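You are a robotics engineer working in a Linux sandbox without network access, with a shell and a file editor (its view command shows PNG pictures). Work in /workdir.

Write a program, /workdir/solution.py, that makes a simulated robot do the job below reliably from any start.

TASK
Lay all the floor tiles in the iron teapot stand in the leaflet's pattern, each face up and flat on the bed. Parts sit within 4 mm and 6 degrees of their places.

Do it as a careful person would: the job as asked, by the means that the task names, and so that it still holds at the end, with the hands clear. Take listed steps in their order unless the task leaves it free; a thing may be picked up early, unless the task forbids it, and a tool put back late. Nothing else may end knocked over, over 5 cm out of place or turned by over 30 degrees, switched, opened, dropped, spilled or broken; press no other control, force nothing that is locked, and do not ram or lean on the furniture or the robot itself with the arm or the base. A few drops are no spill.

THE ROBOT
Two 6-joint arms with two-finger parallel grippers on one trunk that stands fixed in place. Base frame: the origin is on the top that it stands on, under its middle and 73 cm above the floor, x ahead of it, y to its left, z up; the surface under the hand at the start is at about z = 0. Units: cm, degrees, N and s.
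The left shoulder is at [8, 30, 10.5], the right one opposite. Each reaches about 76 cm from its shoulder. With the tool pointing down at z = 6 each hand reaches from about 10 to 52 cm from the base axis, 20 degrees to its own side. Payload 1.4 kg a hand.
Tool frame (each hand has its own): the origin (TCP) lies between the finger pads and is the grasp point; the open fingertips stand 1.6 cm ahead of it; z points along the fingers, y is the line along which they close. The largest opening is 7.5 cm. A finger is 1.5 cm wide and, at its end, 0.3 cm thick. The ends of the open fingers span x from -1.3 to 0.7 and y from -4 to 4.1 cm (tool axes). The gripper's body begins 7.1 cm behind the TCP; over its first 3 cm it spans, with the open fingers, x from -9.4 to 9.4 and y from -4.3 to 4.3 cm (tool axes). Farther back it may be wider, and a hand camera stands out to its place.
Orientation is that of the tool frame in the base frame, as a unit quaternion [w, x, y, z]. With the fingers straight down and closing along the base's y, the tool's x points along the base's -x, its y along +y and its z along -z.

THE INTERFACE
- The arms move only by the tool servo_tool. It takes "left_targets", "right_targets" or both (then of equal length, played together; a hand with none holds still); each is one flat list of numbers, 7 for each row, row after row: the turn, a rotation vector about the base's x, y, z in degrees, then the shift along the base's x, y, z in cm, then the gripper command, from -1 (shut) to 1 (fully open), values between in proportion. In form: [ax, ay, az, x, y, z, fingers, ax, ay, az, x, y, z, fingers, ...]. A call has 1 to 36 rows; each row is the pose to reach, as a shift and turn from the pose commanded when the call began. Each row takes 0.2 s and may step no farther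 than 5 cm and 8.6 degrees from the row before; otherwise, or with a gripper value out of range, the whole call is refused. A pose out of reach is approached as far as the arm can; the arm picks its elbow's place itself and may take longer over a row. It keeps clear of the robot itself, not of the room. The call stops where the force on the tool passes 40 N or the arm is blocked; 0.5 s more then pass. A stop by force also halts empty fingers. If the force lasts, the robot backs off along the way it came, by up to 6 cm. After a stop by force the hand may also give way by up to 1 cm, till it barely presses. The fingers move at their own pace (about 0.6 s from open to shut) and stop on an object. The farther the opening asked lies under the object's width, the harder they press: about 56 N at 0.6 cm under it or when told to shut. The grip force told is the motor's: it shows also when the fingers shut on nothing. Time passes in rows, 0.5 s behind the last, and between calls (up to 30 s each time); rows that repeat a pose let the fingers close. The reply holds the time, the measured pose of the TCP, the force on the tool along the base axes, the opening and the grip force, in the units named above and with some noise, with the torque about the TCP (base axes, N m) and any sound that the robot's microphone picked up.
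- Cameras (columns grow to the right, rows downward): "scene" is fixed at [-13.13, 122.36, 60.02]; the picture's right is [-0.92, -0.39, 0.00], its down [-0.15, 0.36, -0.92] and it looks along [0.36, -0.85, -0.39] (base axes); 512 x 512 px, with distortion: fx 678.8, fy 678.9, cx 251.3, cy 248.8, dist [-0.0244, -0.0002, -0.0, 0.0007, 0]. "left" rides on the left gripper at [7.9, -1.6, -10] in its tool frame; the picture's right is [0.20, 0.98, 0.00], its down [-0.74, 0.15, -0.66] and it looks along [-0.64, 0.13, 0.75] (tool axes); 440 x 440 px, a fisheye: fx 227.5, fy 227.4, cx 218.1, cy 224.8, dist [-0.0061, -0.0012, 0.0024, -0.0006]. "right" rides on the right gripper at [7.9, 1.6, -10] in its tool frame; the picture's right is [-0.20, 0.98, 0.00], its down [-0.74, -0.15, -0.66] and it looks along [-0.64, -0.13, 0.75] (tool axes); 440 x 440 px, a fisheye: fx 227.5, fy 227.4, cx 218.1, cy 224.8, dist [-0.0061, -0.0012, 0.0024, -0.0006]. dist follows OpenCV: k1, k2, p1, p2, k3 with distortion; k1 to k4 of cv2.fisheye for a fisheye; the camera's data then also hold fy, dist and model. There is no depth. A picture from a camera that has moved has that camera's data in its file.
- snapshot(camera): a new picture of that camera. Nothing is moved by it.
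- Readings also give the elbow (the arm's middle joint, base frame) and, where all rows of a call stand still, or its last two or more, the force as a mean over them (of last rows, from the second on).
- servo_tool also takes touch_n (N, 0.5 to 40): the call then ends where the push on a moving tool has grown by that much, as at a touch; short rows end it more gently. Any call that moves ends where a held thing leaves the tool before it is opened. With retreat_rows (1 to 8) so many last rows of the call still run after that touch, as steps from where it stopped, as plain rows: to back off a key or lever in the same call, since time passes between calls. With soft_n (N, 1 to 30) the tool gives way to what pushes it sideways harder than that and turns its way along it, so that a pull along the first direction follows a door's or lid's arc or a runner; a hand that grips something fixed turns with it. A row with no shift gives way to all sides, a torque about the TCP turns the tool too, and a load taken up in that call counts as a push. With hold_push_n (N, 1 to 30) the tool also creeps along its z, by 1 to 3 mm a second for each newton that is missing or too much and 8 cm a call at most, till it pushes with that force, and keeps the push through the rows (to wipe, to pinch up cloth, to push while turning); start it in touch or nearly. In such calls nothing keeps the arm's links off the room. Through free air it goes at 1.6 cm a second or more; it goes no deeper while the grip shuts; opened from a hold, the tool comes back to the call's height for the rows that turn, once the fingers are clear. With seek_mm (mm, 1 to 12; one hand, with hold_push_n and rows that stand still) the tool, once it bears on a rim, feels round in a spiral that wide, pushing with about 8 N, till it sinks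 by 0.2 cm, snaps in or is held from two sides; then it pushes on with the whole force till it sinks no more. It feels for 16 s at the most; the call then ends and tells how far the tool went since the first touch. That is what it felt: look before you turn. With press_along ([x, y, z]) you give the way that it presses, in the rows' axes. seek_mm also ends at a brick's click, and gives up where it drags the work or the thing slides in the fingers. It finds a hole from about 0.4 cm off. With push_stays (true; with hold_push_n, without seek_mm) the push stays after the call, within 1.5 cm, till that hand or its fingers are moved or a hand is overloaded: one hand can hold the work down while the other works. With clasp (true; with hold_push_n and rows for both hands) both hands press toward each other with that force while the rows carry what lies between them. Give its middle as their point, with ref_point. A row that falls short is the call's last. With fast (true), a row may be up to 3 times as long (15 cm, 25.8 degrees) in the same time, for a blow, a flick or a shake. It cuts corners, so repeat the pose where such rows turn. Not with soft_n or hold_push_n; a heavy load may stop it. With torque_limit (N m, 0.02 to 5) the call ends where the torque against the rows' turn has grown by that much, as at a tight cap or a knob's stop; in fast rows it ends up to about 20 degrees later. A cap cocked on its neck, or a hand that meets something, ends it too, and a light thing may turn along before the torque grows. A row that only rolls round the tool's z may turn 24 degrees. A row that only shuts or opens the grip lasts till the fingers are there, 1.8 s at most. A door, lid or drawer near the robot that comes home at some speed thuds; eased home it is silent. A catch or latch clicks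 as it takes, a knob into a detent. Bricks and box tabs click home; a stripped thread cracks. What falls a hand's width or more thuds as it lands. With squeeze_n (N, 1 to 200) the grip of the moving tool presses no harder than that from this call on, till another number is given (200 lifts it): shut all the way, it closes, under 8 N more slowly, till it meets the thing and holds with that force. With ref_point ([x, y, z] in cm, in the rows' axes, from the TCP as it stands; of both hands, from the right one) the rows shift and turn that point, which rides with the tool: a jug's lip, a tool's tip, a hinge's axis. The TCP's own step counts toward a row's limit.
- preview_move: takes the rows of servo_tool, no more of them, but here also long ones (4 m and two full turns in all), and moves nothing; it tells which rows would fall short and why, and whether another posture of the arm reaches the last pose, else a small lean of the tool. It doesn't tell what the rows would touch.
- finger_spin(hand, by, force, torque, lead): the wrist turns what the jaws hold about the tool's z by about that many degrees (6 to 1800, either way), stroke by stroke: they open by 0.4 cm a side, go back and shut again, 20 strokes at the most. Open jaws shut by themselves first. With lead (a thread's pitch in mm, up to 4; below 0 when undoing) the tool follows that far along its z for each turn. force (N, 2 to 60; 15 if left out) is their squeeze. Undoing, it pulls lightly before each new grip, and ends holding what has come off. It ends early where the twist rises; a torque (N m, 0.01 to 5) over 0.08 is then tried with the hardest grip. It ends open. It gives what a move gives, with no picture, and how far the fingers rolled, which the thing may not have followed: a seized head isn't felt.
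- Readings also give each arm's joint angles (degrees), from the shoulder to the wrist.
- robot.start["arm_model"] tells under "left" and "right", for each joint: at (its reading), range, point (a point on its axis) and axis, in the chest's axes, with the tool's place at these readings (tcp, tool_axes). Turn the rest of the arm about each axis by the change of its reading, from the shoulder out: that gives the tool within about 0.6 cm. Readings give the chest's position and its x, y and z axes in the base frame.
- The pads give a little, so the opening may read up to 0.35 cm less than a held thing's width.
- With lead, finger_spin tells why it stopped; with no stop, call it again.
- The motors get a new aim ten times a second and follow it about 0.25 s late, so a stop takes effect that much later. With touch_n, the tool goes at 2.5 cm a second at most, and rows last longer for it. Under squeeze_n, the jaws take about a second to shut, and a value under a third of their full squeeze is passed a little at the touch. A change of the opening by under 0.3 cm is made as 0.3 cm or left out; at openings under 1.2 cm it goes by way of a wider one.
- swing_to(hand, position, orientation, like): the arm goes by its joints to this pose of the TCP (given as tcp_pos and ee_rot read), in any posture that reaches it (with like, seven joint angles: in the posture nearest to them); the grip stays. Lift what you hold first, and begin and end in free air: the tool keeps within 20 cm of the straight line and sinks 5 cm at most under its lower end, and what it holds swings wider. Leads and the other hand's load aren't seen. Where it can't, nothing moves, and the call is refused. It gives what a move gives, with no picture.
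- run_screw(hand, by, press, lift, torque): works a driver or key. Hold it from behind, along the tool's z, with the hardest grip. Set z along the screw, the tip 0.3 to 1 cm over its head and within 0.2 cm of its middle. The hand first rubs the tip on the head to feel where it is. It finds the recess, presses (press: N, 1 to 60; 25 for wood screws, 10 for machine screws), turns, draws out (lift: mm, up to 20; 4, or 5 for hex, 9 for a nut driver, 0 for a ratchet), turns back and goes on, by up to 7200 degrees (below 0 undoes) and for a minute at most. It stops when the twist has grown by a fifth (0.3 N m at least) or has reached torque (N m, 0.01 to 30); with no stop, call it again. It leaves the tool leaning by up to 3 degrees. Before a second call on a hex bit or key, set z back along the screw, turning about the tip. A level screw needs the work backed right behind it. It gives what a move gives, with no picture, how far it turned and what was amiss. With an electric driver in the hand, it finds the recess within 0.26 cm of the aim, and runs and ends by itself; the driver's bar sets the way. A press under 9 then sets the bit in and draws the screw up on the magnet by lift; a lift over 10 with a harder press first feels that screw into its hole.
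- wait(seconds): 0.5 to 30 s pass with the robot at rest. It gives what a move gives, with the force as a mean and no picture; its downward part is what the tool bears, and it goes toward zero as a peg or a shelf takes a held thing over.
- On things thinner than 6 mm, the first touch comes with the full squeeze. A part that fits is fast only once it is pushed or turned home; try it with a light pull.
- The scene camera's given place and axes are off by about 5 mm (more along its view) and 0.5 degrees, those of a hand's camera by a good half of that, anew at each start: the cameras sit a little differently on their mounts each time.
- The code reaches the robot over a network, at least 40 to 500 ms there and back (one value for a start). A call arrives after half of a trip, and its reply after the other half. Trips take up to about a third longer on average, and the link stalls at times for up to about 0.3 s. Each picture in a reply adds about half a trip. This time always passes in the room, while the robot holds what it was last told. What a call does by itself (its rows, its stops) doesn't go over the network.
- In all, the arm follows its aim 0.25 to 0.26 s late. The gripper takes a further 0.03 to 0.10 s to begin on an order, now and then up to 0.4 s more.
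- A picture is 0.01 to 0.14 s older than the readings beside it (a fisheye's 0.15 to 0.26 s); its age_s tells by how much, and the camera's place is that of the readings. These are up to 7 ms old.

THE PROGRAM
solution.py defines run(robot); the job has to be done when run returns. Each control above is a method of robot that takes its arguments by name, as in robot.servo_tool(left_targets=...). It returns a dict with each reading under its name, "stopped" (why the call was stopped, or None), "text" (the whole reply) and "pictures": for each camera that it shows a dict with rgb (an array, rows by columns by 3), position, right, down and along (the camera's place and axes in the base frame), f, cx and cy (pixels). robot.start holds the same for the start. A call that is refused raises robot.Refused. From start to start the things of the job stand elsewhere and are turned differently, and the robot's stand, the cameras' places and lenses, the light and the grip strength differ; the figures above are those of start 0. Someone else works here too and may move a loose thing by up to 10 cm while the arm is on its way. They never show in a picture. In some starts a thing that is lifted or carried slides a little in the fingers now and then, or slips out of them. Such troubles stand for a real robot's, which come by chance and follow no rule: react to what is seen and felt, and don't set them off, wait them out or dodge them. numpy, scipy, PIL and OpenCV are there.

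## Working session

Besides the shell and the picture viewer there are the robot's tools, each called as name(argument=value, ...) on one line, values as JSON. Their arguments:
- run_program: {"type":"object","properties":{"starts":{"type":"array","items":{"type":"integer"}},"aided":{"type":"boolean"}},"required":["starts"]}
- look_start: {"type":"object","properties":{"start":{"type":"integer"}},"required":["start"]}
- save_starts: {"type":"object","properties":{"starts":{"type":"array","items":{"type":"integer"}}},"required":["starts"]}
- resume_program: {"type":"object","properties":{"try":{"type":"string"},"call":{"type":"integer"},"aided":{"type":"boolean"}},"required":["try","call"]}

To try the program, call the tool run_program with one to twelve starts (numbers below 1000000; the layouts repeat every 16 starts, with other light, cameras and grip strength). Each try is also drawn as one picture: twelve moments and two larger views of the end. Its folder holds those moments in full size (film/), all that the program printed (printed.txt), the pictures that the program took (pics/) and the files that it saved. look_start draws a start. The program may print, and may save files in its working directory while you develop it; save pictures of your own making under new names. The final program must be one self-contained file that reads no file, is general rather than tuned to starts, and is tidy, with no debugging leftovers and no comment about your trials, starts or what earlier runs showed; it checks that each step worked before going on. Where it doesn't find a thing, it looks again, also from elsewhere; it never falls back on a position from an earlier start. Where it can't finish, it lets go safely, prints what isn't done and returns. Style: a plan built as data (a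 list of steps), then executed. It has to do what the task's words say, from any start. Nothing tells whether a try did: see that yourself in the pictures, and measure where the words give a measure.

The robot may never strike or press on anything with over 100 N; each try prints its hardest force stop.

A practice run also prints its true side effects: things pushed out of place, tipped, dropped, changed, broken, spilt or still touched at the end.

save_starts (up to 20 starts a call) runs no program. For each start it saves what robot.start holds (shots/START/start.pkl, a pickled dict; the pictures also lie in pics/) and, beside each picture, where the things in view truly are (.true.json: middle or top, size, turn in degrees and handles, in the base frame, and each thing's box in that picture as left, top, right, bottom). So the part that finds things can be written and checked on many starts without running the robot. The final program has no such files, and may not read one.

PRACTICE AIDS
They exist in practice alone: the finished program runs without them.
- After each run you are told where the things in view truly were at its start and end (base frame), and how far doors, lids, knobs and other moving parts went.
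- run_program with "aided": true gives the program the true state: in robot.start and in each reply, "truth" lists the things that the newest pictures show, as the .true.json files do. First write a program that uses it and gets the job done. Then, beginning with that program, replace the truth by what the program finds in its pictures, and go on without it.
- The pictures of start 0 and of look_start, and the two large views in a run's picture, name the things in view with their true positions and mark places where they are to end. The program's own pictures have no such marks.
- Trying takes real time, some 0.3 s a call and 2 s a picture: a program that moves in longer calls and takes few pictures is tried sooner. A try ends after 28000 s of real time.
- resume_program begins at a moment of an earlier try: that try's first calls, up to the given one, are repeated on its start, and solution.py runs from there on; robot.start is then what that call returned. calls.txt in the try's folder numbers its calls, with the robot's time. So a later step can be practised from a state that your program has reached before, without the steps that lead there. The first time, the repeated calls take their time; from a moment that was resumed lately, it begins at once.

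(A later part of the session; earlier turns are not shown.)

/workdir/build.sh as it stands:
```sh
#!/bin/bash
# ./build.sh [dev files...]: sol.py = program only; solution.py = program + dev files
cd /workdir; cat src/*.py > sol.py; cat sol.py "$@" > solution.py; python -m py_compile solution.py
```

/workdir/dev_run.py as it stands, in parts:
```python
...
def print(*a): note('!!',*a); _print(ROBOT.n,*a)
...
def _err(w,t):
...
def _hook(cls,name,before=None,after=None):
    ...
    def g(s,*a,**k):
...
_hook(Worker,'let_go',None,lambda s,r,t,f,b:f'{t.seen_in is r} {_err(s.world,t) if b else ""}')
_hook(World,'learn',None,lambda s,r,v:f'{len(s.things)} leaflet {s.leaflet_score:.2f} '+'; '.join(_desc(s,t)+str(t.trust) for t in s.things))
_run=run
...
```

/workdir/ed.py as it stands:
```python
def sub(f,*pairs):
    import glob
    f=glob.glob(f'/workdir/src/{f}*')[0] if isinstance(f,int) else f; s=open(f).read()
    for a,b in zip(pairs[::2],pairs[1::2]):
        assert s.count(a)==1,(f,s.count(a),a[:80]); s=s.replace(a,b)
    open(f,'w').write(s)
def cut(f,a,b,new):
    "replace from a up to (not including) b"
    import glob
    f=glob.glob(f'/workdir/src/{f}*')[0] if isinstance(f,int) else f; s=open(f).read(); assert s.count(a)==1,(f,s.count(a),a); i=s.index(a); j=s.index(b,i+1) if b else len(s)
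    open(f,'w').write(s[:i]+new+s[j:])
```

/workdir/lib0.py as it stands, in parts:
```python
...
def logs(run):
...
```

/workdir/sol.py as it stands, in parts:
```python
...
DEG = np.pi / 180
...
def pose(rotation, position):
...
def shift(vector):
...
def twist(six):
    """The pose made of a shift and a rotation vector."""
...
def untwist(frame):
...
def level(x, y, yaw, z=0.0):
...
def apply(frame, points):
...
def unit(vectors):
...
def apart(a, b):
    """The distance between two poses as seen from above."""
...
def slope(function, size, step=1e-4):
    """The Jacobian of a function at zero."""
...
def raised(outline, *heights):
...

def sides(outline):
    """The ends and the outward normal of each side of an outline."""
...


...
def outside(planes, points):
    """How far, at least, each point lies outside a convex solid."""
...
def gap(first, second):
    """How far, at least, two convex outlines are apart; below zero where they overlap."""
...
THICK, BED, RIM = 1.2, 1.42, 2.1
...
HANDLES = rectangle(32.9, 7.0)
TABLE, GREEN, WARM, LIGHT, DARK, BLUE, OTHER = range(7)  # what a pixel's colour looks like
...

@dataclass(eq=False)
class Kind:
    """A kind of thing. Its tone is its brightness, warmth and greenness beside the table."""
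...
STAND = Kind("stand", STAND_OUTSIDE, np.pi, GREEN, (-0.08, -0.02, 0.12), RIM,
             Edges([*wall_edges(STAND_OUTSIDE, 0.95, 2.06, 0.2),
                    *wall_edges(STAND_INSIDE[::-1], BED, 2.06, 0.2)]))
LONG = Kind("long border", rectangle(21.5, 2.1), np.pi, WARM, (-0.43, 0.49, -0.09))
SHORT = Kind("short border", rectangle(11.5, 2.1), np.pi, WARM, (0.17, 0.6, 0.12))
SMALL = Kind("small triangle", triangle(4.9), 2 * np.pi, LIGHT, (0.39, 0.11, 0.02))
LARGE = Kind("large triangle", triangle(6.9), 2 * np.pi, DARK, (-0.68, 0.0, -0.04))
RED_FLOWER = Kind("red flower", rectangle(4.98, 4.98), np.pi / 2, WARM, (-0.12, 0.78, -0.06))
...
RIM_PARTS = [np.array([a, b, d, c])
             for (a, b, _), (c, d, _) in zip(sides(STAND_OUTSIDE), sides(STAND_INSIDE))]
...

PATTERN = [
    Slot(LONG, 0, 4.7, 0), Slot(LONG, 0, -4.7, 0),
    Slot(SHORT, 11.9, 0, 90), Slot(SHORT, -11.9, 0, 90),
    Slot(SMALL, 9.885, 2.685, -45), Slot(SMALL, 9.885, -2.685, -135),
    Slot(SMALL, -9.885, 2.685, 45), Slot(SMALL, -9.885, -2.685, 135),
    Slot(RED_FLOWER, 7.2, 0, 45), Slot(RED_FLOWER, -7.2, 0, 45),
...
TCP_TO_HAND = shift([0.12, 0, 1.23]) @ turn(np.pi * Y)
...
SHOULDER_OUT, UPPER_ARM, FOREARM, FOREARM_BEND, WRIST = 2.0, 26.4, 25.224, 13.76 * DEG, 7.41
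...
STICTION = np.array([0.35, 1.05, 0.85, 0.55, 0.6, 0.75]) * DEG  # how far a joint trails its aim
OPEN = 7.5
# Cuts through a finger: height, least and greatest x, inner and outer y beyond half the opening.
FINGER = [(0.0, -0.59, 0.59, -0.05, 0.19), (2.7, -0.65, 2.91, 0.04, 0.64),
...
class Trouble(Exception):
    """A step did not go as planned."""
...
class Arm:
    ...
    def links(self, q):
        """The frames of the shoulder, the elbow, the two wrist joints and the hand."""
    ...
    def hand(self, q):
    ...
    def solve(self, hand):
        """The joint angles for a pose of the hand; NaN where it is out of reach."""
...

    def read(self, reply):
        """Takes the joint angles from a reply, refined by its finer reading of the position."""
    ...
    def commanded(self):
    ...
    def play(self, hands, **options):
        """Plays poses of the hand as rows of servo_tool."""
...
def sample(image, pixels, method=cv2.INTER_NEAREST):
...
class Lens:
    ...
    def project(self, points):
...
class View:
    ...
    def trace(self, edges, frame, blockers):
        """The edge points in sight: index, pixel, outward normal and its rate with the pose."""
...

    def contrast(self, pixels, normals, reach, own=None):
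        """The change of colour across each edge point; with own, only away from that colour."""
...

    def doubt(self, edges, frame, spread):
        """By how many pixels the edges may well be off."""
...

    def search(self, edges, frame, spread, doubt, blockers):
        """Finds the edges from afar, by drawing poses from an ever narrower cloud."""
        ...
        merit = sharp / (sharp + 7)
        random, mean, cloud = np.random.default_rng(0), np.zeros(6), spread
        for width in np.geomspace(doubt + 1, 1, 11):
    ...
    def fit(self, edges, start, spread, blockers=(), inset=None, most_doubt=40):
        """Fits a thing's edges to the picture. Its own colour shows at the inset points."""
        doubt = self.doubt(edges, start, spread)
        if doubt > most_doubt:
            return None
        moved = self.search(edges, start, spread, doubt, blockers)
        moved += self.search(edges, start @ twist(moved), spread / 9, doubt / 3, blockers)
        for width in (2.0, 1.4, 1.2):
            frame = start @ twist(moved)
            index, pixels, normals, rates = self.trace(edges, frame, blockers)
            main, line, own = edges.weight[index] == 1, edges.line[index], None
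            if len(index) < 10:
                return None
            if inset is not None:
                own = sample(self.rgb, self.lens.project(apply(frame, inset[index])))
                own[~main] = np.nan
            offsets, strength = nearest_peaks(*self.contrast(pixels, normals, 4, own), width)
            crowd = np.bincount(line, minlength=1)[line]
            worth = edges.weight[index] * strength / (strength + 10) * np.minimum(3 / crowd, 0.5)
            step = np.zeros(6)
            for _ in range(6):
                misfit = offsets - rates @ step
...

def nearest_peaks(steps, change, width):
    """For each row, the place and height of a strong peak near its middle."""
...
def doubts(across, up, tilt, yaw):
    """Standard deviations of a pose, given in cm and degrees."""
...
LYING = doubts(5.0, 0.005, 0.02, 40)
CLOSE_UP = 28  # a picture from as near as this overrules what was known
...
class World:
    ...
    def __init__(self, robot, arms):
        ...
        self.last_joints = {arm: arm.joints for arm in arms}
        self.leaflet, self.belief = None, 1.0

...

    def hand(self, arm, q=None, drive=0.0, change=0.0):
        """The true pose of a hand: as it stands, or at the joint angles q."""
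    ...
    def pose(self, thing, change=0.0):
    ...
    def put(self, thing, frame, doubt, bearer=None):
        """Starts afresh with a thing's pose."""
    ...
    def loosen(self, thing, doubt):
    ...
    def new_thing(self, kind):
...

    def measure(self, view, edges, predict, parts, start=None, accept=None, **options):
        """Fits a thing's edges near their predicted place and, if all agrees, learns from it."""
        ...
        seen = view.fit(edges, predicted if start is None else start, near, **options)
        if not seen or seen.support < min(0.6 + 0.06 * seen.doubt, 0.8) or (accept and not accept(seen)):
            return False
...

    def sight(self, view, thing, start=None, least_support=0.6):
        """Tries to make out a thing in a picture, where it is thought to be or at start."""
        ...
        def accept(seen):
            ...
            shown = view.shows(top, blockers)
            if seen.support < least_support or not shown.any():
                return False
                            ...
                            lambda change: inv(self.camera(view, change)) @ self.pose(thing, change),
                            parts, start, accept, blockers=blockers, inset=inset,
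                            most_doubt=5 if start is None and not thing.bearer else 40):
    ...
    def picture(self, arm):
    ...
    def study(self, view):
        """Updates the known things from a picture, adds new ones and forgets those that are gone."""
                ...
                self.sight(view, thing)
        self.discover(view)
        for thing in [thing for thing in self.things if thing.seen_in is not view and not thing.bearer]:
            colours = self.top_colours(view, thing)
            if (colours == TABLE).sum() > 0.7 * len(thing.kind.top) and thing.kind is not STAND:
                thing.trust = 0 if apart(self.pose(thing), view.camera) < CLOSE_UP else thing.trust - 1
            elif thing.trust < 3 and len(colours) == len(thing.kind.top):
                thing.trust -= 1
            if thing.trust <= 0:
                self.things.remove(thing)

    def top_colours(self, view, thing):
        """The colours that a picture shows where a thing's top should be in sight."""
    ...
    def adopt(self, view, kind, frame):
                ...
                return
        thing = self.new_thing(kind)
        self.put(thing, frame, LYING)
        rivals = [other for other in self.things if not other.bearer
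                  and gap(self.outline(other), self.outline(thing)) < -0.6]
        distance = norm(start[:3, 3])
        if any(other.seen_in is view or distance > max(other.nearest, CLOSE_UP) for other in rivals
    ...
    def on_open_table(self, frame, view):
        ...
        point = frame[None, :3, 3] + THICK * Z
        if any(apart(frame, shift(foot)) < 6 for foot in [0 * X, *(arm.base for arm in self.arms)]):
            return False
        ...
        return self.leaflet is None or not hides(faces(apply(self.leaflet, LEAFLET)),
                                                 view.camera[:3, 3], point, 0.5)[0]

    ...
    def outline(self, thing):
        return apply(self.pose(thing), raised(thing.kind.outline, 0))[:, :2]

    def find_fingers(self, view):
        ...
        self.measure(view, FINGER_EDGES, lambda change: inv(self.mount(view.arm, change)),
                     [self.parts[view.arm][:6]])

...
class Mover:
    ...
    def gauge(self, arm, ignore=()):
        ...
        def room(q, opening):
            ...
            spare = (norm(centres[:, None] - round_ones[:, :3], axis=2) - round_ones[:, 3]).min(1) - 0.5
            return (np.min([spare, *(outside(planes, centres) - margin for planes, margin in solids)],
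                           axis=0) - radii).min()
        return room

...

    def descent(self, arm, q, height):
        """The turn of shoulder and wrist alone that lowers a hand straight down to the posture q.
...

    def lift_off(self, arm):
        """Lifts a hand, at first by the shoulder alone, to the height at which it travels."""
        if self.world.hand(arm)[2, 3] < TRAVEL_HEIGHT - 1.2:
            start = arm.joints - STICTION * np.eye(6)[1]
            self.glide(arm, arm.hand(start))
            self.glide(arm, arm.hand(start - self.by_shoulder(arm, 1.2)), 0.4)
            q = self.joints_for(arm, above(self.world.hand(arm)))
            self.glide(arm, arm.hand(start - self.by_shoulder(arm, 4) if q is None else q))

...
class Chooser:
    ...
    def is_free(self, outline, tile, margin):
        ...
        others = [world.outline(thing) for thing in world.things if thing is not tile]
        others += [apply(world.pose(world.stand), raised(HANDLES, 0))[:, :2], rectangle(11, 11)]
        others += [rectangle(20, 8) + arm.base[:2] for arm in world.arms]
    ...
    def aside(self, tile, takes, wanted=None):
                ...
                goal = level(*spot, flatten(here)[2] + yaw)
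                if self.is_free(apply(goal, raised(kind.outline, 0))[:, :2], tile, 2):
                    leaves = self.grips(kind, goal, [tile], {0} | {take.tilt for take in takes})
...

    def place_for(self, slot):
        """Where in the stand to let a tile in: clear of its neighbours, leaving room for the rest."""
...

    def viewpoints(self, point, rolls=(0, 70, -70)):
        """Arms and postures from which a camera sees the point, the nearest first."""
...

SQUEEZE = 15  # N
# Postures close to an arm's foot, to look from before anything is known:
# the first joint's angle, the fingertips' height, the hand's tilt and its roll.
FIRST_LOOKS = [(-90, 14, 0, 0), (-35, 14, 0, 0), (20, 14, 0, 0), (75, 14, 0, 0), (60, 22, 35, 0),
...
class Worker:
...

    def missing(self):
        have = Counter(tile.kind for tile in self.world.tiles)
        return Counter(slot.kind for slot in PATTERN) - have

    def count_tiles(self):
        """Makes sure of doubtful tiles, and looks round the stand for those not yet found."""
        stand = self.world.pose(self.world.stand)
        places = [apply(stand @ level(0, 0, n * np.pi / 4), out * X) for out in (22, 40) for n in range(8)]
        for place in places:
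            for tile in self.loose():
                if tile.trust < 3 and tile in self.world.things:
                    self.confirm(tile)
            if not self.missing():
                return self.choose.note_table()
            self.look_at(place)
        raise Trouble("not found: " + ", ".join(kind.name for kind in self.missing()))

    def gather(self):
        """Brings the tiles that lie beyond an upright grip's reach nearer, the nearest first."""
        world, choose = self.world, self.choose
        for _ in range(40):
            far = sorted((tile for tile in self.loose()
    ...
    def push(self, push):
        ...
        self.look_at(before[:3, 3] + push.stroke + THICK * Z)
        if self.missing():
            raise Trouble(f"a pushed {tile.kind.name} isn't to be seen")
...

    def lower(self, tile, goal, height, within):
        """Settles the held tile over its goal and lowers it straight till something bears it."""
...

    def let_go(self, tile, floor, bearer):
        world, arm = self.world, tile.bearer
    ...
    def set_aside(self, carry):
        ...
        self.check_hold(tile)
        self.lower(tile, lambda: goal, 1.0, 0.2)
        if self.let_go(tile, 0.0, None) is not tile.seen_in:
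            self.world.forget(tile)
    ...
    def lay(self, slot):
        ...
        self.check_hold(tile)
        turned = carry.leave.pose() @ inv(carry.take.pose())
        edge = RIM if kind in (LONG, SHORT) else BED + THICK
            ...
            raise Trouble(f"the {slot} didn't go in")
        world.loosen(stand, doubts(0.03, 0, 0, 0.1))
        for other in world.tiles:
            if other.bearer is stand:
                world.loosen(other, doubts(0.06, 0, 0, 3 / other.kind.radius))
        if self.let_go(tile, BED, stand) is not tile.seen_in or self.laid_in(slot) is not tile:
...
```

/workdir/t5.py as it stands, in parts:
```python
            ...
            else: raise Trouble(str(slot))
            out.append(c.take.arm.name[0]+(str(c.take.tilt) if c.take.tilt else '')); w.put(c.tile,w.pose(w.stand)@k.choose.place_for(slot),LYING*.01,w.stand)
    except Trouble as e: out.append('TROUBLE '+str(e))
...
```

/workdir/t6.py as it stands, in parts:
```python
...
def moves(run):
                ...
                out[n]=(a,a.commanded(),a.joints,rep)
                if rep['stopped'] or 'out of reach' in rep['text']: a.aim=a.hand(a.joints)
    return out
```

View /workdir/v/a.png

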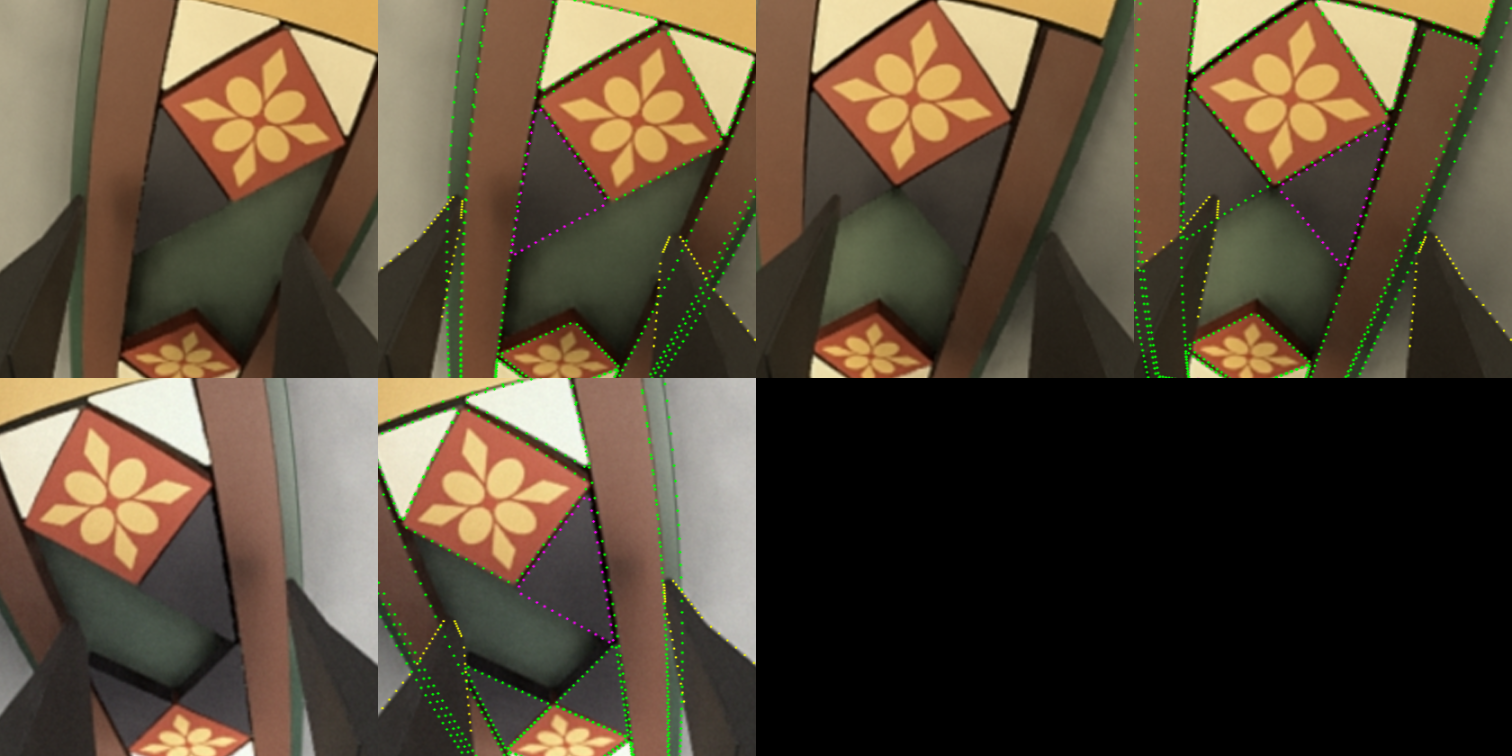

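```bash
cd /workdir && cat > /tmp/e.py <<'E'
import sys; sys.path.insert(0,'/workdir')
from ed import *
cut(40,'    def contrast(self','    def doubt(self','''    def contrast(self, pixels, normals, reach, own):
        """The change of colour across each edge point, and whether the thing's own colour ends there."""
        steps = np.arange(-reach - 1.5, reach + 0.6, 0.5)
        across = pixels[:, None] + steps[:, None] * normals[:, None]
        aside = normals[:, None] @ [[0, 1], [-1, 0]]
        colours = sum(sample(self.rgb, across + n * aside, cv2.INTER_CUBIC) for n in (-1, 0, 1)) / 3
        change = norm(colours[:, 4:] - colours[:, 2:-2], axis=2)
        away = np.nan_to_num(norm(colours - own[:, None], axis=2))
        ends = np.where(away[:, 4:] < away[:, 2:-2], 0.1, 1) / (1 + (away[:, :-4] / (12 + 0.1 * change)) ** 2)
        return steps[3:-1], change, np.maximum(ends, 0.1)

''')
cut(40,'    def search(self','        random, mean','''    def search(self, edges, frame, spread, doubt, blockers, own):
        """Finds the edges from afar, by drawing poses from an ever narrower cloud."""
        index, pixels, normals, rates = self.trace(edges, frame, blockers)
        if doubt < 1 or len(index) < 10:
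            return np.zeros(6)
        steps, change, ends = self.contrast(pixels, normals, int(3 * doubt + 2), own(frame, index))
        sharp = change - ndimage.grey_opening(change, size=(1, 11))
        merit = sharp / (sharp + 7) * (ends if doubt < 4 else 1)
''')
cut(40,'''        """Fits a thing's edges to the picture''','            crowd =','''        """Fits a thing's edges to the picture. Its own colour shows at the inset points."""
        def own(frame, index):
            if inset is None:
                return np.full((len(index), 3), np.nan)
            colours = sample(self.rgb, self.lens.project(apply(frame, inset[index])))
            return np.where(edges.weight[index, None] == 1, colours, np.nan)

        doubt = self.doubt(edges, start, spread)
        if doubt > most_doubt:
            return None
        moved = self.search(edges, start, spread, doubt, blockers, own)
        moved += self.search(edges, start @ twist(moved), spread / 9, doubt / 3, blockers, own)
        for width in (2.0, 1.4, 1.2):
            frame = start @ twist(moved)
            index, pixels, normals, rates = self.trace(edges, frame, blockers)
            if len(index) < 10:
                return None
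            offsets, strength, ends = nearest_peaks(*self.contrast(pixels, normals, 4, own(frame, index)), width)
            line = edges.line[index]
''')
sub(40,'worth = edges.weight[index] * strength','worth = edges.weight[index] * ends * strength')
cut(40,'def nearest_peaks',None,'''def nearest_peaks(steps, change, favour, width):
    """For each row, the place, height and favour of a strong peak near its middle."""
    inner, rows = change[:, 1:-1], np.arange(len(change))
    peaks = (inner >= change[:, :-2]) & (inner > change[:, 2:]) & (inner > 3)
    merit = change / (change + 10) * favour * np.exp(-0.5 * (steps / width) ** 2)
    best = (peaks * merit[:, 1:-1]).argmax(1)
    before, peak, after = (change[rows, best + n] * peaks[rows, best] for n in range(3))
    place = steps[best + 1] + 0.25 * (after - before) / (2 * peak - before - after + 1e-6)
    return place, peak, favour[rows, best + 1]
''')
E
cp -r src src_011; cp sol.py sol_011.py; python /tmp/e.py && ./build.sh dev_log.py dev_run.py && python t7.py 011_start0 large 419 460 497
cat > t8.py <<'E'
# re-study every look from its saved state; stats on which near things fail to be sighted
from t6 import *
run=sys.argv[1]; L,K=data(run); C=Counter(); D={}
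for n in K:
    k,w,v=restore(run,n); old={t:w.pose(t) for t in w.things}; w.study(v)
    for t in old:
        if t in w.things and w.top_colours(v,t).size>.6*len(t.kind.top) and norm((w.pose(t)-v.camera)[:3,3])<25:
            key=(t.kind.name,'held' if isinstance(t.bearer,Arm) else 'laid' if t.bearer else 'loose'); C[key,t.seen_in is v]+=1
            if t.seen_in is not v: D.setdefault(key,[]).append(n)
for key in sorted({k for k,_ in C}): print(key,C[key,True],D.get(key,''))
E
time python t8.py 011_start0
```

```text
419 grain 1.7320508
  fit large triangle [29.89  8.83  1.42] (0.98, np.float64(3.0), array([ 0.03,  0.  , -0.  ,  0.  ,  0.01, -0.78]), 'tone', array([-0.96,  0.  , -0.04], dtype=float32), np.float64(17.1))
   -> True
460 grain 1.7320508
  fit large triangle [29.94  9.01  1.42] (0.97, np.float64(1.2), array([ 0.17, -0.02,  0.01,  0.02,  0.01, -0.05]), 'tone', array([-0.83,  0.04, -0.03], dtype=float32), np.float64(16.9))
   -> True
  fit large triangle [33.58  8.93  1.42] (0.9, np.float64(2.8), array([ 0.01, -0.  , -0.  , -0.  ,  0.  ,  0.37]), 'tone', array([-0.74,  0.01, -0.04], dtype=float32), np.float64(16.9))
   -> True
497 grain 2.828427
  fit large triangle [ 30.36 -10.4   -0.  ] None
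   -> False
  fit large triangle [30.24  2.08  1.42] (0.79, np.float64(3.0), array([ 0.05, -0.  ,  0.  , -0.  ,  0.01,  0.04]), 'tone', array([-1.  ,  0.01, -0.04], dtype=float32), np.float64(16.9))
   -> True
  fit large triangle [29.99  8.95  1.42] (0.93, np.float64(1.0), array([ 0.04,  0.01, -0.  , -0.01,  0.02,  0.11]), 'tone', array([-0.98,  0.01, -0.05], dtype=float32), np.float64(21.1))
   -> True
  fit large triangle [33.59  8.91  1.42] (0.92, np.float64(1.7), array([-0.02, -0.02, -0.  , -0.01, -0.01,  1.02]), 'tone', array([-1.02,  0.01, -0.04], dtype=float32), np.float64(21.6))
   -> True
('blue flower', 'loose') 3 
('large triangle', 'held') 13 
('large triangle', 'laid') 11 [439, 445, 451, 453]
('large triangle', 'loose') 26 [282, 288, 290, 297, 311, 316, 318, 325, 368, 374, 379, 381, 388, 475]
('long border', 'held') 9 
('long border', 'laid') 68 
('long border', 'loose') 5 
('red flower', 'held') 7 
('red flower', 'laid') 29 
('red flower', 'loose') 15 
('short border', 'held') 7 
('short border', 'laid') 46 
('short border', 'loose') 4 
('small triangle', 'held') 15 
('small triangle', 'laid') 64 
('small triangle', 'loose') 13 [46, 49]
('stand', 'loose') 63 
real	0m56.064s
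user	0m55.852s
sys	0m0.219s
```

```bash
cd /workdir && cat > /tmp/a.py <<'E'
import sys; sys.path.insert(0,'/workdir')
from t6 import *
import t6
for run in ['011_start0','008_start2','008_start7','008_start10','008_start12','008_start13','006_start15']:
    try: t6._c.clear(); t6._c[run]=(logs(run),None); M=moves(run)
    except Exception as e: print(run,e); continue
    for name in ('left','right'):
        R=[m for m in M.values() if m[0].name==name]
        if len(R)<6: continue
        a=R[0][0]; lag=np.array([(m[1]-m[2])/DEG for m in R]); tau=[]
        for m in R:
            T=lambda d: a.hand(m[2]+d)@inv(TCP_TO_HAND)
            J=slope(lambda d: np.r_[T(d)[:3,3]/100,untwist(T(d)@inv(T(0)))[3:]],6)
            tau.append(J.T@np.r_[m[3][name+'_wrist_force'],m[3][name+'_wrist_torque']])
        tau=np.array(tau)
        print(run,name,len(R),'half range',(np.percentile(lag,95,0)-np.percentile(lag,5,0))/2,'kp',np.array([np.polyfit(lag[:,j]*DEG,tau[:,j],1)[0] for j in range(6)]).round(),'tau',(np.percentile(tau,95,0)-np.percentile(tau,5,0))/2)
E
python /tmp/a.py
```

```text
011_start0 left 244 half range [0.36 1.32 0.91 0.58 0.43 0.64] kp [ -0.   0. -22.   5.   0.  -2.] tau [0.33 0.6  1.3  1.01 0.19 0.13]
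011_start0 right 145 half range [0.37 1.24 0.9  0.6  0.5  0.67] kp [ -9.   1. -38.  -1.  -2.  -2.] tau [0.32 0.72 1.29 0.93 0.24 0.14]
008_start2 left 18 half range [1.8  1.44 1.52 1.08 0.87 1.23] kp [  0.   9. -42. -30.   1.  -1.] tau [0.32 0.42 1.28 0.96 0.24 0.12]
008_start2 right 18 half range [1.97 1.46 1.41 1.16 0.97 1.4 ] kp [ -1.   9. -48. -21.   2.   0.] tau [0.29 0.52 1.27 0.88 0.18 0.09]
008_start7 left 14 half range [6.09 2.55 2.44 1.05 2.69 4.84] kp [  1.  -1.  -9. -26.   1.   0.] tau [0.33 0.56 1.27 0.89 0.21 0.08]
008_start10 left 18 half range [1.54 0.96 0.89 0.79 1.12 1.  ] kp [ -2.   9. -69. -25.   6.  -2.] tau [0.32 0.54 1.45 0.93 0.24 0.12]
008_start10 right 18 half range [0.52 0.51 0.87 0.4  0.76 0.73] kp [-20.   5. -54. -67.   1.  -2.] tau [0.33 0.49 1.02 0.6  0.22 0.08]
008_start12 left 18 half range [1.81 1.16 1.38 0.87 1.09 1.23] kp [ -1.   2. -32. -14.   3.  -4.] tau [0.26 0.58 1.33 0.95 0.18 0.12]
008_start12 right 7 half range [5.83 0.66 0.78 0.42 0.36 0.56] kp [ -7.  11. -62. -61. -54.   5.] tau [0.77 0.25 0.94 0.56 0.79 0.26]
008_start13 left 7 half range [5.23 0.57 0.66 0.36 0.43 0.33] kp [ -5.  13. -84. -64.  22.  -5.] tau [0.56 0.19 0.95 0.59 0.56 0.16]
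006_start15 left 6 half range [1.71 1.19 1.65 4.97 2.93 2.38] kp [-66.  20. -96. -19. -10.  -5.] tau [1.92 0.52 2.67 1.99 0.52 0.23]
```

```bash
cd /workdir && cat > /tmp/a.py <<'E'
import sys; sys.path.insert(0,'/workdir')
from t6 import *
import t6
k,w,v=restore('011_start0',497)
def rep(a,q,tag):
    a=[x for x in w.arms if x.name==a.name][0]; B=k.mover.balls(a,q); H=B[16:]
    def d(A,C): D=norm(A[:,None,:3]-C[:,:3],axis=2)-C[:,3]-A[:,None,3]; i,j=np.unravel_index(D.argmin(),D.shape); return round(D.min(),1),int(i),int(j)
    print(tag,q/DEG,a.hand(q)[:3,3],'own',d(H,B[:8]),'trunk',d(B[4:],TRUNK),len(B),len(TRUNK))
M=moves('011_start0')
for n in (498,500,501,504): rep(M[n][0],M[n][2],n); rep(M[n][0],M[n][1],' cmd')
rep(w.arms[0],w.arms[0].parked,'parked')
for n in (155,330): rep(M[n][0],M[n][2],n)
t6._c.clear(); t6._c['010_start2']=(logs('010_start2'),None); M=moves('010_start2')
for n in M:
    if 'robot\'s body' in M[n][3]['text']: rep(M[n][0],M[n][2],n); rep(M[n][0],M[n][1],' cmd')
E
python /tmp/a.py
```

```text
498 [ 69.4  -23.58 135.27  68.13  87.41  20.8 ] [  8.06 -17.67   6.04] own (np.float64(-0.2), 22, 1) trunk (np.float64(5.8), 34, 29) 41 30
 cmd [ 72.86 -34.58 141.4   74.25  87.53  31.75] [  5.32 -21.53   5.84] own (np.float64(0.1), 22, 2) trunk (np.float64(5.1), 26, 29) 41 30
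500 [ 37.61 -31.09 129.2   79.27  90.59  -0.5 ] [14.14 24.01 10.16] own (np.float64(-0.9), 23, 3) trunk (np.float64(9.2), 35, 26) 41 30
 cmd [ 82.29 -35.48 134.07  77.56  91.58  -1.72] [ 7.83 21.18  8.79] own (np.float64(-2.3), 23, 2) trunk (np.float64(7.6), 35, 26) 41 30
501 [ 37.6  -31.09 129.2   79.27  90.61  -0.5 ] [14.15 24.01 10.16] own (np.float64(-0.9), 23, 3) trunk (np.float64(9.2), 35, 26) 41 30
 cmd [ 81.9  -35.54 134.62  77.33  91.28  -2.1 ] [ 7.81 21.3   8.57] own (np.float64(-2.5), 23, 2) trunk (np.float64(7.4), 35, 26) 41 30
504 [ 37.6  -31.09 129.2   79.27  90.61  -0.5 ] [14.15 24.01 10.16] own (np.float64(-0.9), 23, 3) trunk (np.float64(9.2), 35, 26) 41 30
 cmd [ 81.9  -35.54 134.62  77.33  91.28  -2.1 ] [ 7.81 21.3   8.57] own (np.float64(-2.5), 23, 2) trunk (np.float64(7.4), 35, 26) 41 30
parked [-60.   -22.52 120.91  81.62  90.     0.  ] [12.24 40.81 12.  ] own (np.float64(0.9), 24, 3) trunk (np.float64(10.6), 0, 26) 41 30
155 [ 29.69 -19.48 144.41  56.76  87.81  18.9 ] [ 15.1  -22.34   1.23] own (np.float64(-2.3), 22, 0) trunk (np.float64(1.7), 34, 29) 41 30
330 [ 80.29   2.08 123.27  49.89  90.81 -29.4 ] [12.58  6.19  2.14] own (np.float64(7.9), 22, 1) trunk (np.float64(2.7), 33, 22) 41 30
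```

```bash
cd /workdir && cat > /tmp/a.py <<'E'
import sys; sys.path.insert(0,'/workdir')
from t6 import *
import t6
def rep(a,q,tag):
    L=a.links(q); c=(inv(L[0])@L[-1]@a.mount)[:3,3]; print(tag,a.name,q/DEG,c,round(norm(c[:2]),1))
M=moves('011_start0')
for n in (498,500): rep(M[n][0],M[n][2],n); rep(M[n][0],M[n][1],' cmd')
rep(M[1][0],M[1][0].parked,'parked')
for n in range(149,161):
    if n in M: rep(M[n][0],M[n][2],n)
t6._c.clear(); t6._c['010_start2']=(logs('010_start2'),None); M=moves('010_start2')
for n in M:
    if 'out of reach' in M[n][3]['text']: rep(M[n][0],M[n][2],n); rep(M[n][0],M[n][1],' cmd')
E
python /tmp/a.py; grep -n preview -r *.py | head -5; python - <<'E'
import sys; sys.path.insert(0,'/workdir')
from lib0 import *
for r in ('003_start0','004_start0'):
  for l in logs(r):
    if l[0]=='preview_move': print(l[2].keys(),l[2]['text'][:400]); break
E
```

```text
498 right [ 69.4  -23.58 135.27  68.13  87.41  20.8 ] [6.16 6.28 4.79] 8.8
 cmd right [ 72.86 -34.58 141.4   74.25  87.53  31.75] [4.31 8.19 5.29] 9.3
500 left [ 37.61 -31.09 129.2   79.27  90.59  -0.5 ] [ 5.26 -1.52  9.05] 5.5
 cmd left [ 82.29 -35.48 134.07  77.56  91.58  -1.72] [ 3.89 -1.14  8.13] 4.0
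parked left [-60.   -22.52 120.91  81.62  90.     0.  ] [ 7.37 -1.69 10.67] 7.6
149 left [-59.01 -22.79 120.02  81.59  90.41   1.2 ] [ 7.64 -1.9  10.75] 7.9
150 right [ 29.18 -22.71 135.37  68.78  88.42  17.99] [5.72 5.63 4.95] 8.0
152 right [ 29.18 -22.71 135.38  68.79  88.43  18.19] [5.74 5.67 4.95] 8.1
153 right [ 29.29 -20.08 143.85  57.31  88.42  18.4 ] [4.02 5.71 1.11] 7.0
154 right [ 29.69 -19.39 144.58  56.75  87.91  18.7 ] [3.84 5.83 0.95] 7.0
155 right [ 29.69 -19.48 144.41  56.76  87.81  18.9 ] [3.93 5.88 0.96] 7.1
156 right [ 29.7  -19.57 144.44  56.77  87.81  18.9 ] [3.92 5.88 0.96] 7.1
158 right [ 29.79 -20.4  144.48  56.69  87.81  18.9 ] [3.91 5.87 0.94] 7.1
159 right [ 29.68 -26.88 144.52  56.57  87.63  18.79] [3.91 5.88 0.93] 7.1
160 right [ 29.52 -28.09 139.51  63.4   87.58  18.7 ] [4.99 5.86 3.15] 7.7
```

```bash
cd /workdir && cat > /tmp/e.py <<'E'
import sys; sys.path.insert(0,'/workdir')
from ed import *
cut(20,'@dataclass(eq=False)\nclass Slot','PATTERN = [','''# Triangles are slid outward against the borders, by this much, to make room for the flowers.
PACKING = {SMALL: (0.2, 0.2), LARGE: (0.05, 0.2)}


@dataclass(eq=False)
class Slot:
    """A tile's place in the stand."""
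    kind: Kind
    x: float
    y: float
    degrees: float

    def __post_init__(self):
        self.pose = level(self.x, self.y, self.degrees * DEG, BED)
        self.outward = np.sign([self.x, self.y])
        self.mouth = RIM if self.kind in (LONG, SHORT) else BED + THICK  # the top of its surround

    def __str__(self):
        return f"{self.kind.name} at ({self.x}, {self.y})"


''')
sub(10,'def sides(outline):','''def placed(outline, frame):
    """An outline as seen from above when it lies at the frame."""
    return apply(frame, raised(outline, 0))[:, :2]


def sides(outline):''')
sub(50,'return apply(self.pose(thing), raised(thing.kind.outline, 0))[:, :2]','return placed(thing.kind.outline, self.pose(thing))',
 'if not seen or seen.support < min(0.6 + 0.06 * seen.doubt, 0.8) or (accept and not accept(seen)):','if not seen or not accept(seen):',
 'def measure(self, view, edges, predict, parts, start=None, accept=None, **options):','def measure(self, view, edges, predict, parts, accept, start=None, **options):',
 'parts, start, accept, blockers','parts, accept, start, blockers',
 'def sight(self, view, thing, start=None, least_support=0.6):','def sight(self, view, thing, start=None):',
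 '''            if seen.support < least_support or not shown.any():''','''            needed = 0.6 + (0.02 if thing.bearer is self.stand else 0.06) * seen.doubt
            if seen.support < (min(needed, 0.8) if thing.trust else 0.8) or not shown.any():''',
 '[self.parts[view.arm][:6]])','[self.parts[view.arm][:6]], lambda seen: seen.support > 0.7)',
 '''        self.discover(view)
        for thing in [thing for thing in self.things if thing.seen_in is not view and not thing.bearer]:
            colours = self.top_colours(view, thing)
            if (colours == TABLE).sum() > 0.7 * len(thing.kind.top) and thing.kind is not STAND:
                thing.trust = 0 if apart(self.pose(thing), view.camera) < CLOSE_UP else thing.trust - 1
            elif thing.trust < 3 and len(colours) == len(thing.kind.top):
                thing.trust -= 1
            if thing.trust <= 0:
                self.things.remove(thing)
''','''        unseen = [thing for thing in self.things if thing.seen_in is not view and not thing.bearer]
        for tile in unseen:
            if tile.kind is not STAND and (self.top_colours(view, tile) == TABLE).sum() > 0.7 * len(tile.kind.top):
                tile.trust = 0 if apart(self.pose(tile), view.camera) < CLOSE_UP else tile.trust - 1
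        self.discover(view)
        for thing in unseen:
            if thing.seen_in is not view and thing.trust < 3:
                thing.trust -= len(self.top_colours(view, thing)) == len(thing.kind.top)
        self.things = [thing for thing in self.things if thing.trust > 0]
''',
 '''        thing = self.new_thing(kind)
        self.put(thing, frame, LYING)
        rivals = [other for other in self.things if not other.bearer
                  and gap(self.outline(other), self.outline(thing)) < -0.6]
''','''        if self.counted and kind not in self.missing():
            return
        thing = self.new_thing(kind)
        self.put(thing, frame, LYING)
        rivals = [other for other in self.things if not other.bearer
                  and gap(self.outline(other), self.outline(thing)) < -0.6]
''',
 'self.leaflet, self.belief = None, 1.0','self.leaflet, self.belief, self.counted = None, 1.0, False',
 '''    def hand(self, arm, q=None''','''    def missing(self):
        found = Counter(tile.kind for tile in self.tiles if tile.trust > 1)
        return Counter(slot.kind for slot in PATTERN) - found

    def hand(self, arm, q=None''',
 '''        if any(apart(frame, shift(foot)) < 6 for foot in [0 * X, *(arm.base for arm in self.arms)]):''',
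 '''        if any(apart(frame, shift(foot)) < 6.5 for foot in [0 * X, *(arm.base for arm in self.arms)]):''',
 'view.camera[:3, 3], point, 0.5)[0]','view.camera[:3, 3], point, 1.5)[0]')
sub(60,'''            return (np.min([spare, *(outside(planes, centres) - margin for planes, margin in solids)],
                           axis=0) - radii).min()
''','''            spare = np.min([spare, *(outside(planes, centres) - margin for planes, margin in solids)], axis=0)
            return min((spare - radii).min(), 2 * arm.own_room(q))
''')
sub(30,'''    def read(self, reply):''','''    def own_room(self, q):
        """How much nearer the camera and the wrist may come to the upper arm."""
        shoulder, _, _, wrist, hand = self.links(q)
        camera = (inv(shoulder) @ hand @ self.mount)[:2, 3]
        return min(norm(camera) - 6.7, apart(wrist, shift(self.base)) - 15.3)

    def read(self, reply):''','OPEN = 7.5\n','SHOULDER, SIDEWAYS = np.eye(6)[1], np.eye(6)[[0, 3]]  # the joints that make the last small moves\nOPEN = 7.5\n')
cut(60,'    def descent(self','    def lift_off','''    def by_shoulder(self, arm, q, down):
        """The turn of the shoulder that lowers a hand by so much."""
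        return SHOULDER * down / (apart(arm.hand(q), shift(arm.base)) - SHOULDER_OUT)

    def sink(self, arm, down):
        """Lowers a hand till it is borne, by the shoulder alone: friction holds the other joints."""
        start = arm.commanded() + STICTION * SHOULDER
        arm.play([arm.hand(start + self.by_shoulder(arm, start, part)) for part in np.linspace(0, down, 5)])
        self.bear_down(arm)

    def bear_down(self, arm):
        for _ in range(5):
            q, before = arm.commanded(), arm.joints[1]
            q[1] = before + 1.6 * STICTION[1]
            arm.play([arm.hand(q)])
            if arm.joints[1] - before < 0.15 * DEG:
                return

    def shove(self, arm, vector, press):
        """Moves a hand a little sideways while the shoulder presses with a part of its friction."""
        rates = slope(lambda two: arm.hand(arm.joints + two @ SIDEWAYS)[:2, 3], 2)
        change = solve(rates, vector[:2]) @ SIDEWAYS
        start = arm.joints + STICTION * (0.8 * np.clip(change / (0.3 * DEG), -1, 1) + press * SHOULDER)
        arm.play([arm.hand(start + part * change) for part in (0, 0.25, 0.5, 0.75, 1)])

    def ease(self, arm):
        """Takes all push away."""
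        arm.play([arm.hand(arm.joints - 0.3 * STICTION * SHOULDER)])

''')
sub(60,'start = arm.joints - STICTION * np.eye(6)[1]','start = arm.joints - STICTION * SHOULDER','self.by_shoulder(arm, 1.2)','self.by_shoulder(arm, start, 1.2)','self.by_shoulder(arm, 4)','self.by_shoulder(arm, start, 4)')
cut(70,'    def place_for(self','    def viewpoints','''    def way_in(self, slot, arm):
        """Where a tile is to enter its slot: clear of its neighbours, leaving room for the rest."""
        world = self.world
        to_stand = inv(world.pose(world.stand))
        outline = placed(slot.kind.outline, slot.pose)
        others = [(placed(tile.kind.outline, to_stand @ world.pose(tile)), BED + THICK)
                  for tile in world.tiles if tile.bearer is world.stand] + [(part, RIM) for part in RIM_PARTS]
        others = [(other, top) for other, top in others if gap(outline, other) < 0.9]
        toward = (to_stand @ shift(arm.base) - slot.pose)[:3, 3]
        drift = unit(toward[:2]) * (toward[2] - 0.6) / (norm(toward[:2]) - SHOULDER_OUT)  # as it sinks 1 cm
        wanted = slot.outward * {RED_FLOWER: 0.12, SHORT: 0.05}.get(slot.kind, 0) - (BITE + TIP) * drift
        clear = 0.3 if slot.kind in PACKING else 0.2

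        def cost(offset):
            tight = [max(0.0, clear - gap(outline + offset + (slot.mouth - top) * drift, other))
                     for other, top in others]
            return 6 * norm(tight) ** 2 + norm(offset - wanted) ** 2
        best = minimize(cost, wanted, method="Powell", options={"xtol": 0.01}).x
        return world.pose(world.stand) @ shift([*best.clip(-0.6, 0.6), slot.mouth - BED]) @ slot.pose

''')
sub(70,'apply(world.pose(world.stand), raised(HANDLES, 0))[:, :2]','placed(HANDLES, world.pose(world.stand))','apply(goal, raised(kind.outline, 0))[:, :2]','placed(kind.outline, goal)')
cut(80,'    def missing(self)','    def gather','''    def count_tiles(self):
        """Makes sure of doubtful tiles, and looks round the stand for those not yet found."""
        world, needed = self.world, Counter(slot.kind for slot in PATTERN)
        stand = world.pose(world.stand)
        places = [apply(stand @ level(0, 0, n * np.pi / 4), out * X) for out in (22, 40) for n in range(8)]
        for place in places:
            for tile in sorted(self.loose(), key=lambda tile: -tile.nearest):
                surplus = sum(other.kind is tile.kind for other in world.tiles) > needed[tile.kind]
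                if tile in world.things and (tile.trust < 3 or surplus):
                    self.confirm(tile)
            if not world.missing():
                world.counted = True
                return self.choose.note_table()
            self.look_at(place)
        raise Trouble("not found: " + ", ".join(kind.name for kind in world.missing()))

''')
sub(80,'if self.missing():','if world.missing():')
cut(80,'    def lower(self','    def let_go','''    def hover(self, tile, goal, height, within):
        """Settles the held tile where the shoulder alone will lower it to its goal."""
        mover, arm = self.mover, tile.bearer

        def posture():
            low = mover.reach(arm, self.hand_for(tile, goal()))
            return low - mover.by_shoulder(arm, low, height)
        for _ in range(3):
            mover.settle(arm, posture(), within)
            self.check_hold(tile)
            miss = untwist(inv(arm.hand(posture())) @ arm.hand(arm.joints))
            if norm(miss[:2]) < 1.5 * within and abs(miss[5]) * tile.kind.radius < 1.5 * within:
                return

    def insert(self, tile, slot, turned):
        """Lowers the held tile into its slot, feeling round for the way in if it catches."""
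        world, mover, arm = self.world, self.mover, tile.bearer
        height = BED + THICK + 0.65 - slot.mouth

        def mouth():
            return self.choose.way_in(slot, arm) @ turned

        def is_in():
            return apply(world.pose(tile), raised(tile.kind.outline, 0))[:, 2].max() < slot.mouth - 0.2
        for _ in range(4):
            self.hover(tile, mouth, height, 0.07 if slot.kind in PACKING else 0.04)
            mover.sink(arm, height + 0.3)
            for offset in FEELING:
                if is_in():
                    break
                spot = mouth()[:2, 3] + world.pose(world.stand)[:2, :2] @ offset
                stroke = spot - world.pose(tile)[:2, 3]
                mover.shove(arm, stroke + 0.1 * unit(stroke), 1.0)
                mover.bear_down(arm)
            self.check_hold(tile)
            if is_in():
                return
            mover.lift_off(arm)
        raise Trouble("it doesn't go in")

    def pack(self, tile, slot):
        """Slides the held tile outward against the borders."""
        stand, way = self.world.pose(self.world.stand), np.r_[slot.outward * PACKING[slot.kind], 0]
        beyond = apply(stand, slot.pose[:3, 3] + way + 0.35 * unit(way))
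        self.mover.shove(tile.bearer, beyond - self.world.pose(tile)[:3, 3], -0.5)

''')
sub(80,'        self.lower(tile, lambda: goal, 1.0, 0.2)\n','        self.hover(tile, lambda: goal, 1.0, 0.2)\n        self.mover.sink(arm, 1.0)\n',
'SQUEEZE = 15  # N\n','SQUEEZE = 15  # N\nFEELING = [(0, 0), *(size * np.array(way) for size in (0.12, 0.22) for way in [(1, 0), (-1, 0), (0, 1), (0, -1)])]\n')
cut(80,'        turned = carry.leave.pose()','        world.loosen(stand,','''        self.insert(tile, slot, carry.leave.pose() @ inv(carry.take.pose()))
        if kind in PACKING:
            self.pack(tile, slot)
''')
sub(80,'doubts(0.06, 0, 0, 3 / other.kind.radius)','doubts(0.08, 0, 0, 4 / other.kind.radius)')
sub('dev_run.py',"_hook(World,'learn'","""def _held(m,a): return [f'{_err(m.world,t)} lag {(a.commanded()-a.joints)/DEG}' for t in m.world.tiles if t.bearer is a]
_hook(Mover,'shove',None,lambda s,r,a,v,p:_held(s,a))
_hook(Mover,'bear_down',None,lambda s,r,a:_held(s,a))
_hook(Worker,'hover',None,lambda s,r,t,g,h,wi:f'goal {(inv(s.world.pose(s.world.stand))@g()-min(PATTERN,key=lambda q:apart(s.world.pose(s.world.stand)@q.pose,g())).pose)[:3,3]}')
_hook(World,'learn'""")
sub('t5.py','w.pose(w.stand)@k.choose.place_for(slot)','w.pose(w.stand)@slot.pose')
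E
python /tmp/e.py && ./build.sh dev_log.py dev_run.py && (timeout 280 python t5.py 0 5 6 8 10 > /tmp/o1 2>&1 & timeout 280 python t5.py 11 12 15 13 14 > /tmp/o2 2>&1; wait; cat /tmp/o1 /tmp/o2)
```

```text
0 3s | l l r l l r sma35l0> l sma41r0> l r l l r l r12 l
5 6s red50r35> sho58r43> P:sma61t45 P:sma56t35 P:sma51t20 | r r r r r r r sma48r12> r r r r r r12 r12 r
6 4s lar47r25> sho53r25> | r r r l r r r l r l r r r-12 l12 blu33l0> r
8 2s lar53r25> sho53r25> | r r r r r r r r r r-12 r r r r r
10 0s TROUBLE no hand can get at the large triangle
11 4s | r r r l12 r r-12 l12 l-12 r l r r lar42l0> r lar31l0> l12 r
12 3s red49l35> | r r12 r l r r l l r l r r l12 lar11l-12> r l
15 3s | l l r l l l l l r l r lar49l12> l l lar35r0> r12 l
13 4s lon54r-25> lar54r25> sma54r25> red61r43> P:sma58t35 sma53r25> | r r r r r r r12 l12 r r r r r r-12 r
14 5s sma57l43> P:red68t52 red63l43> P:sho70t52 P:sho68t52 TROUBLE no hand can get at the short border
```

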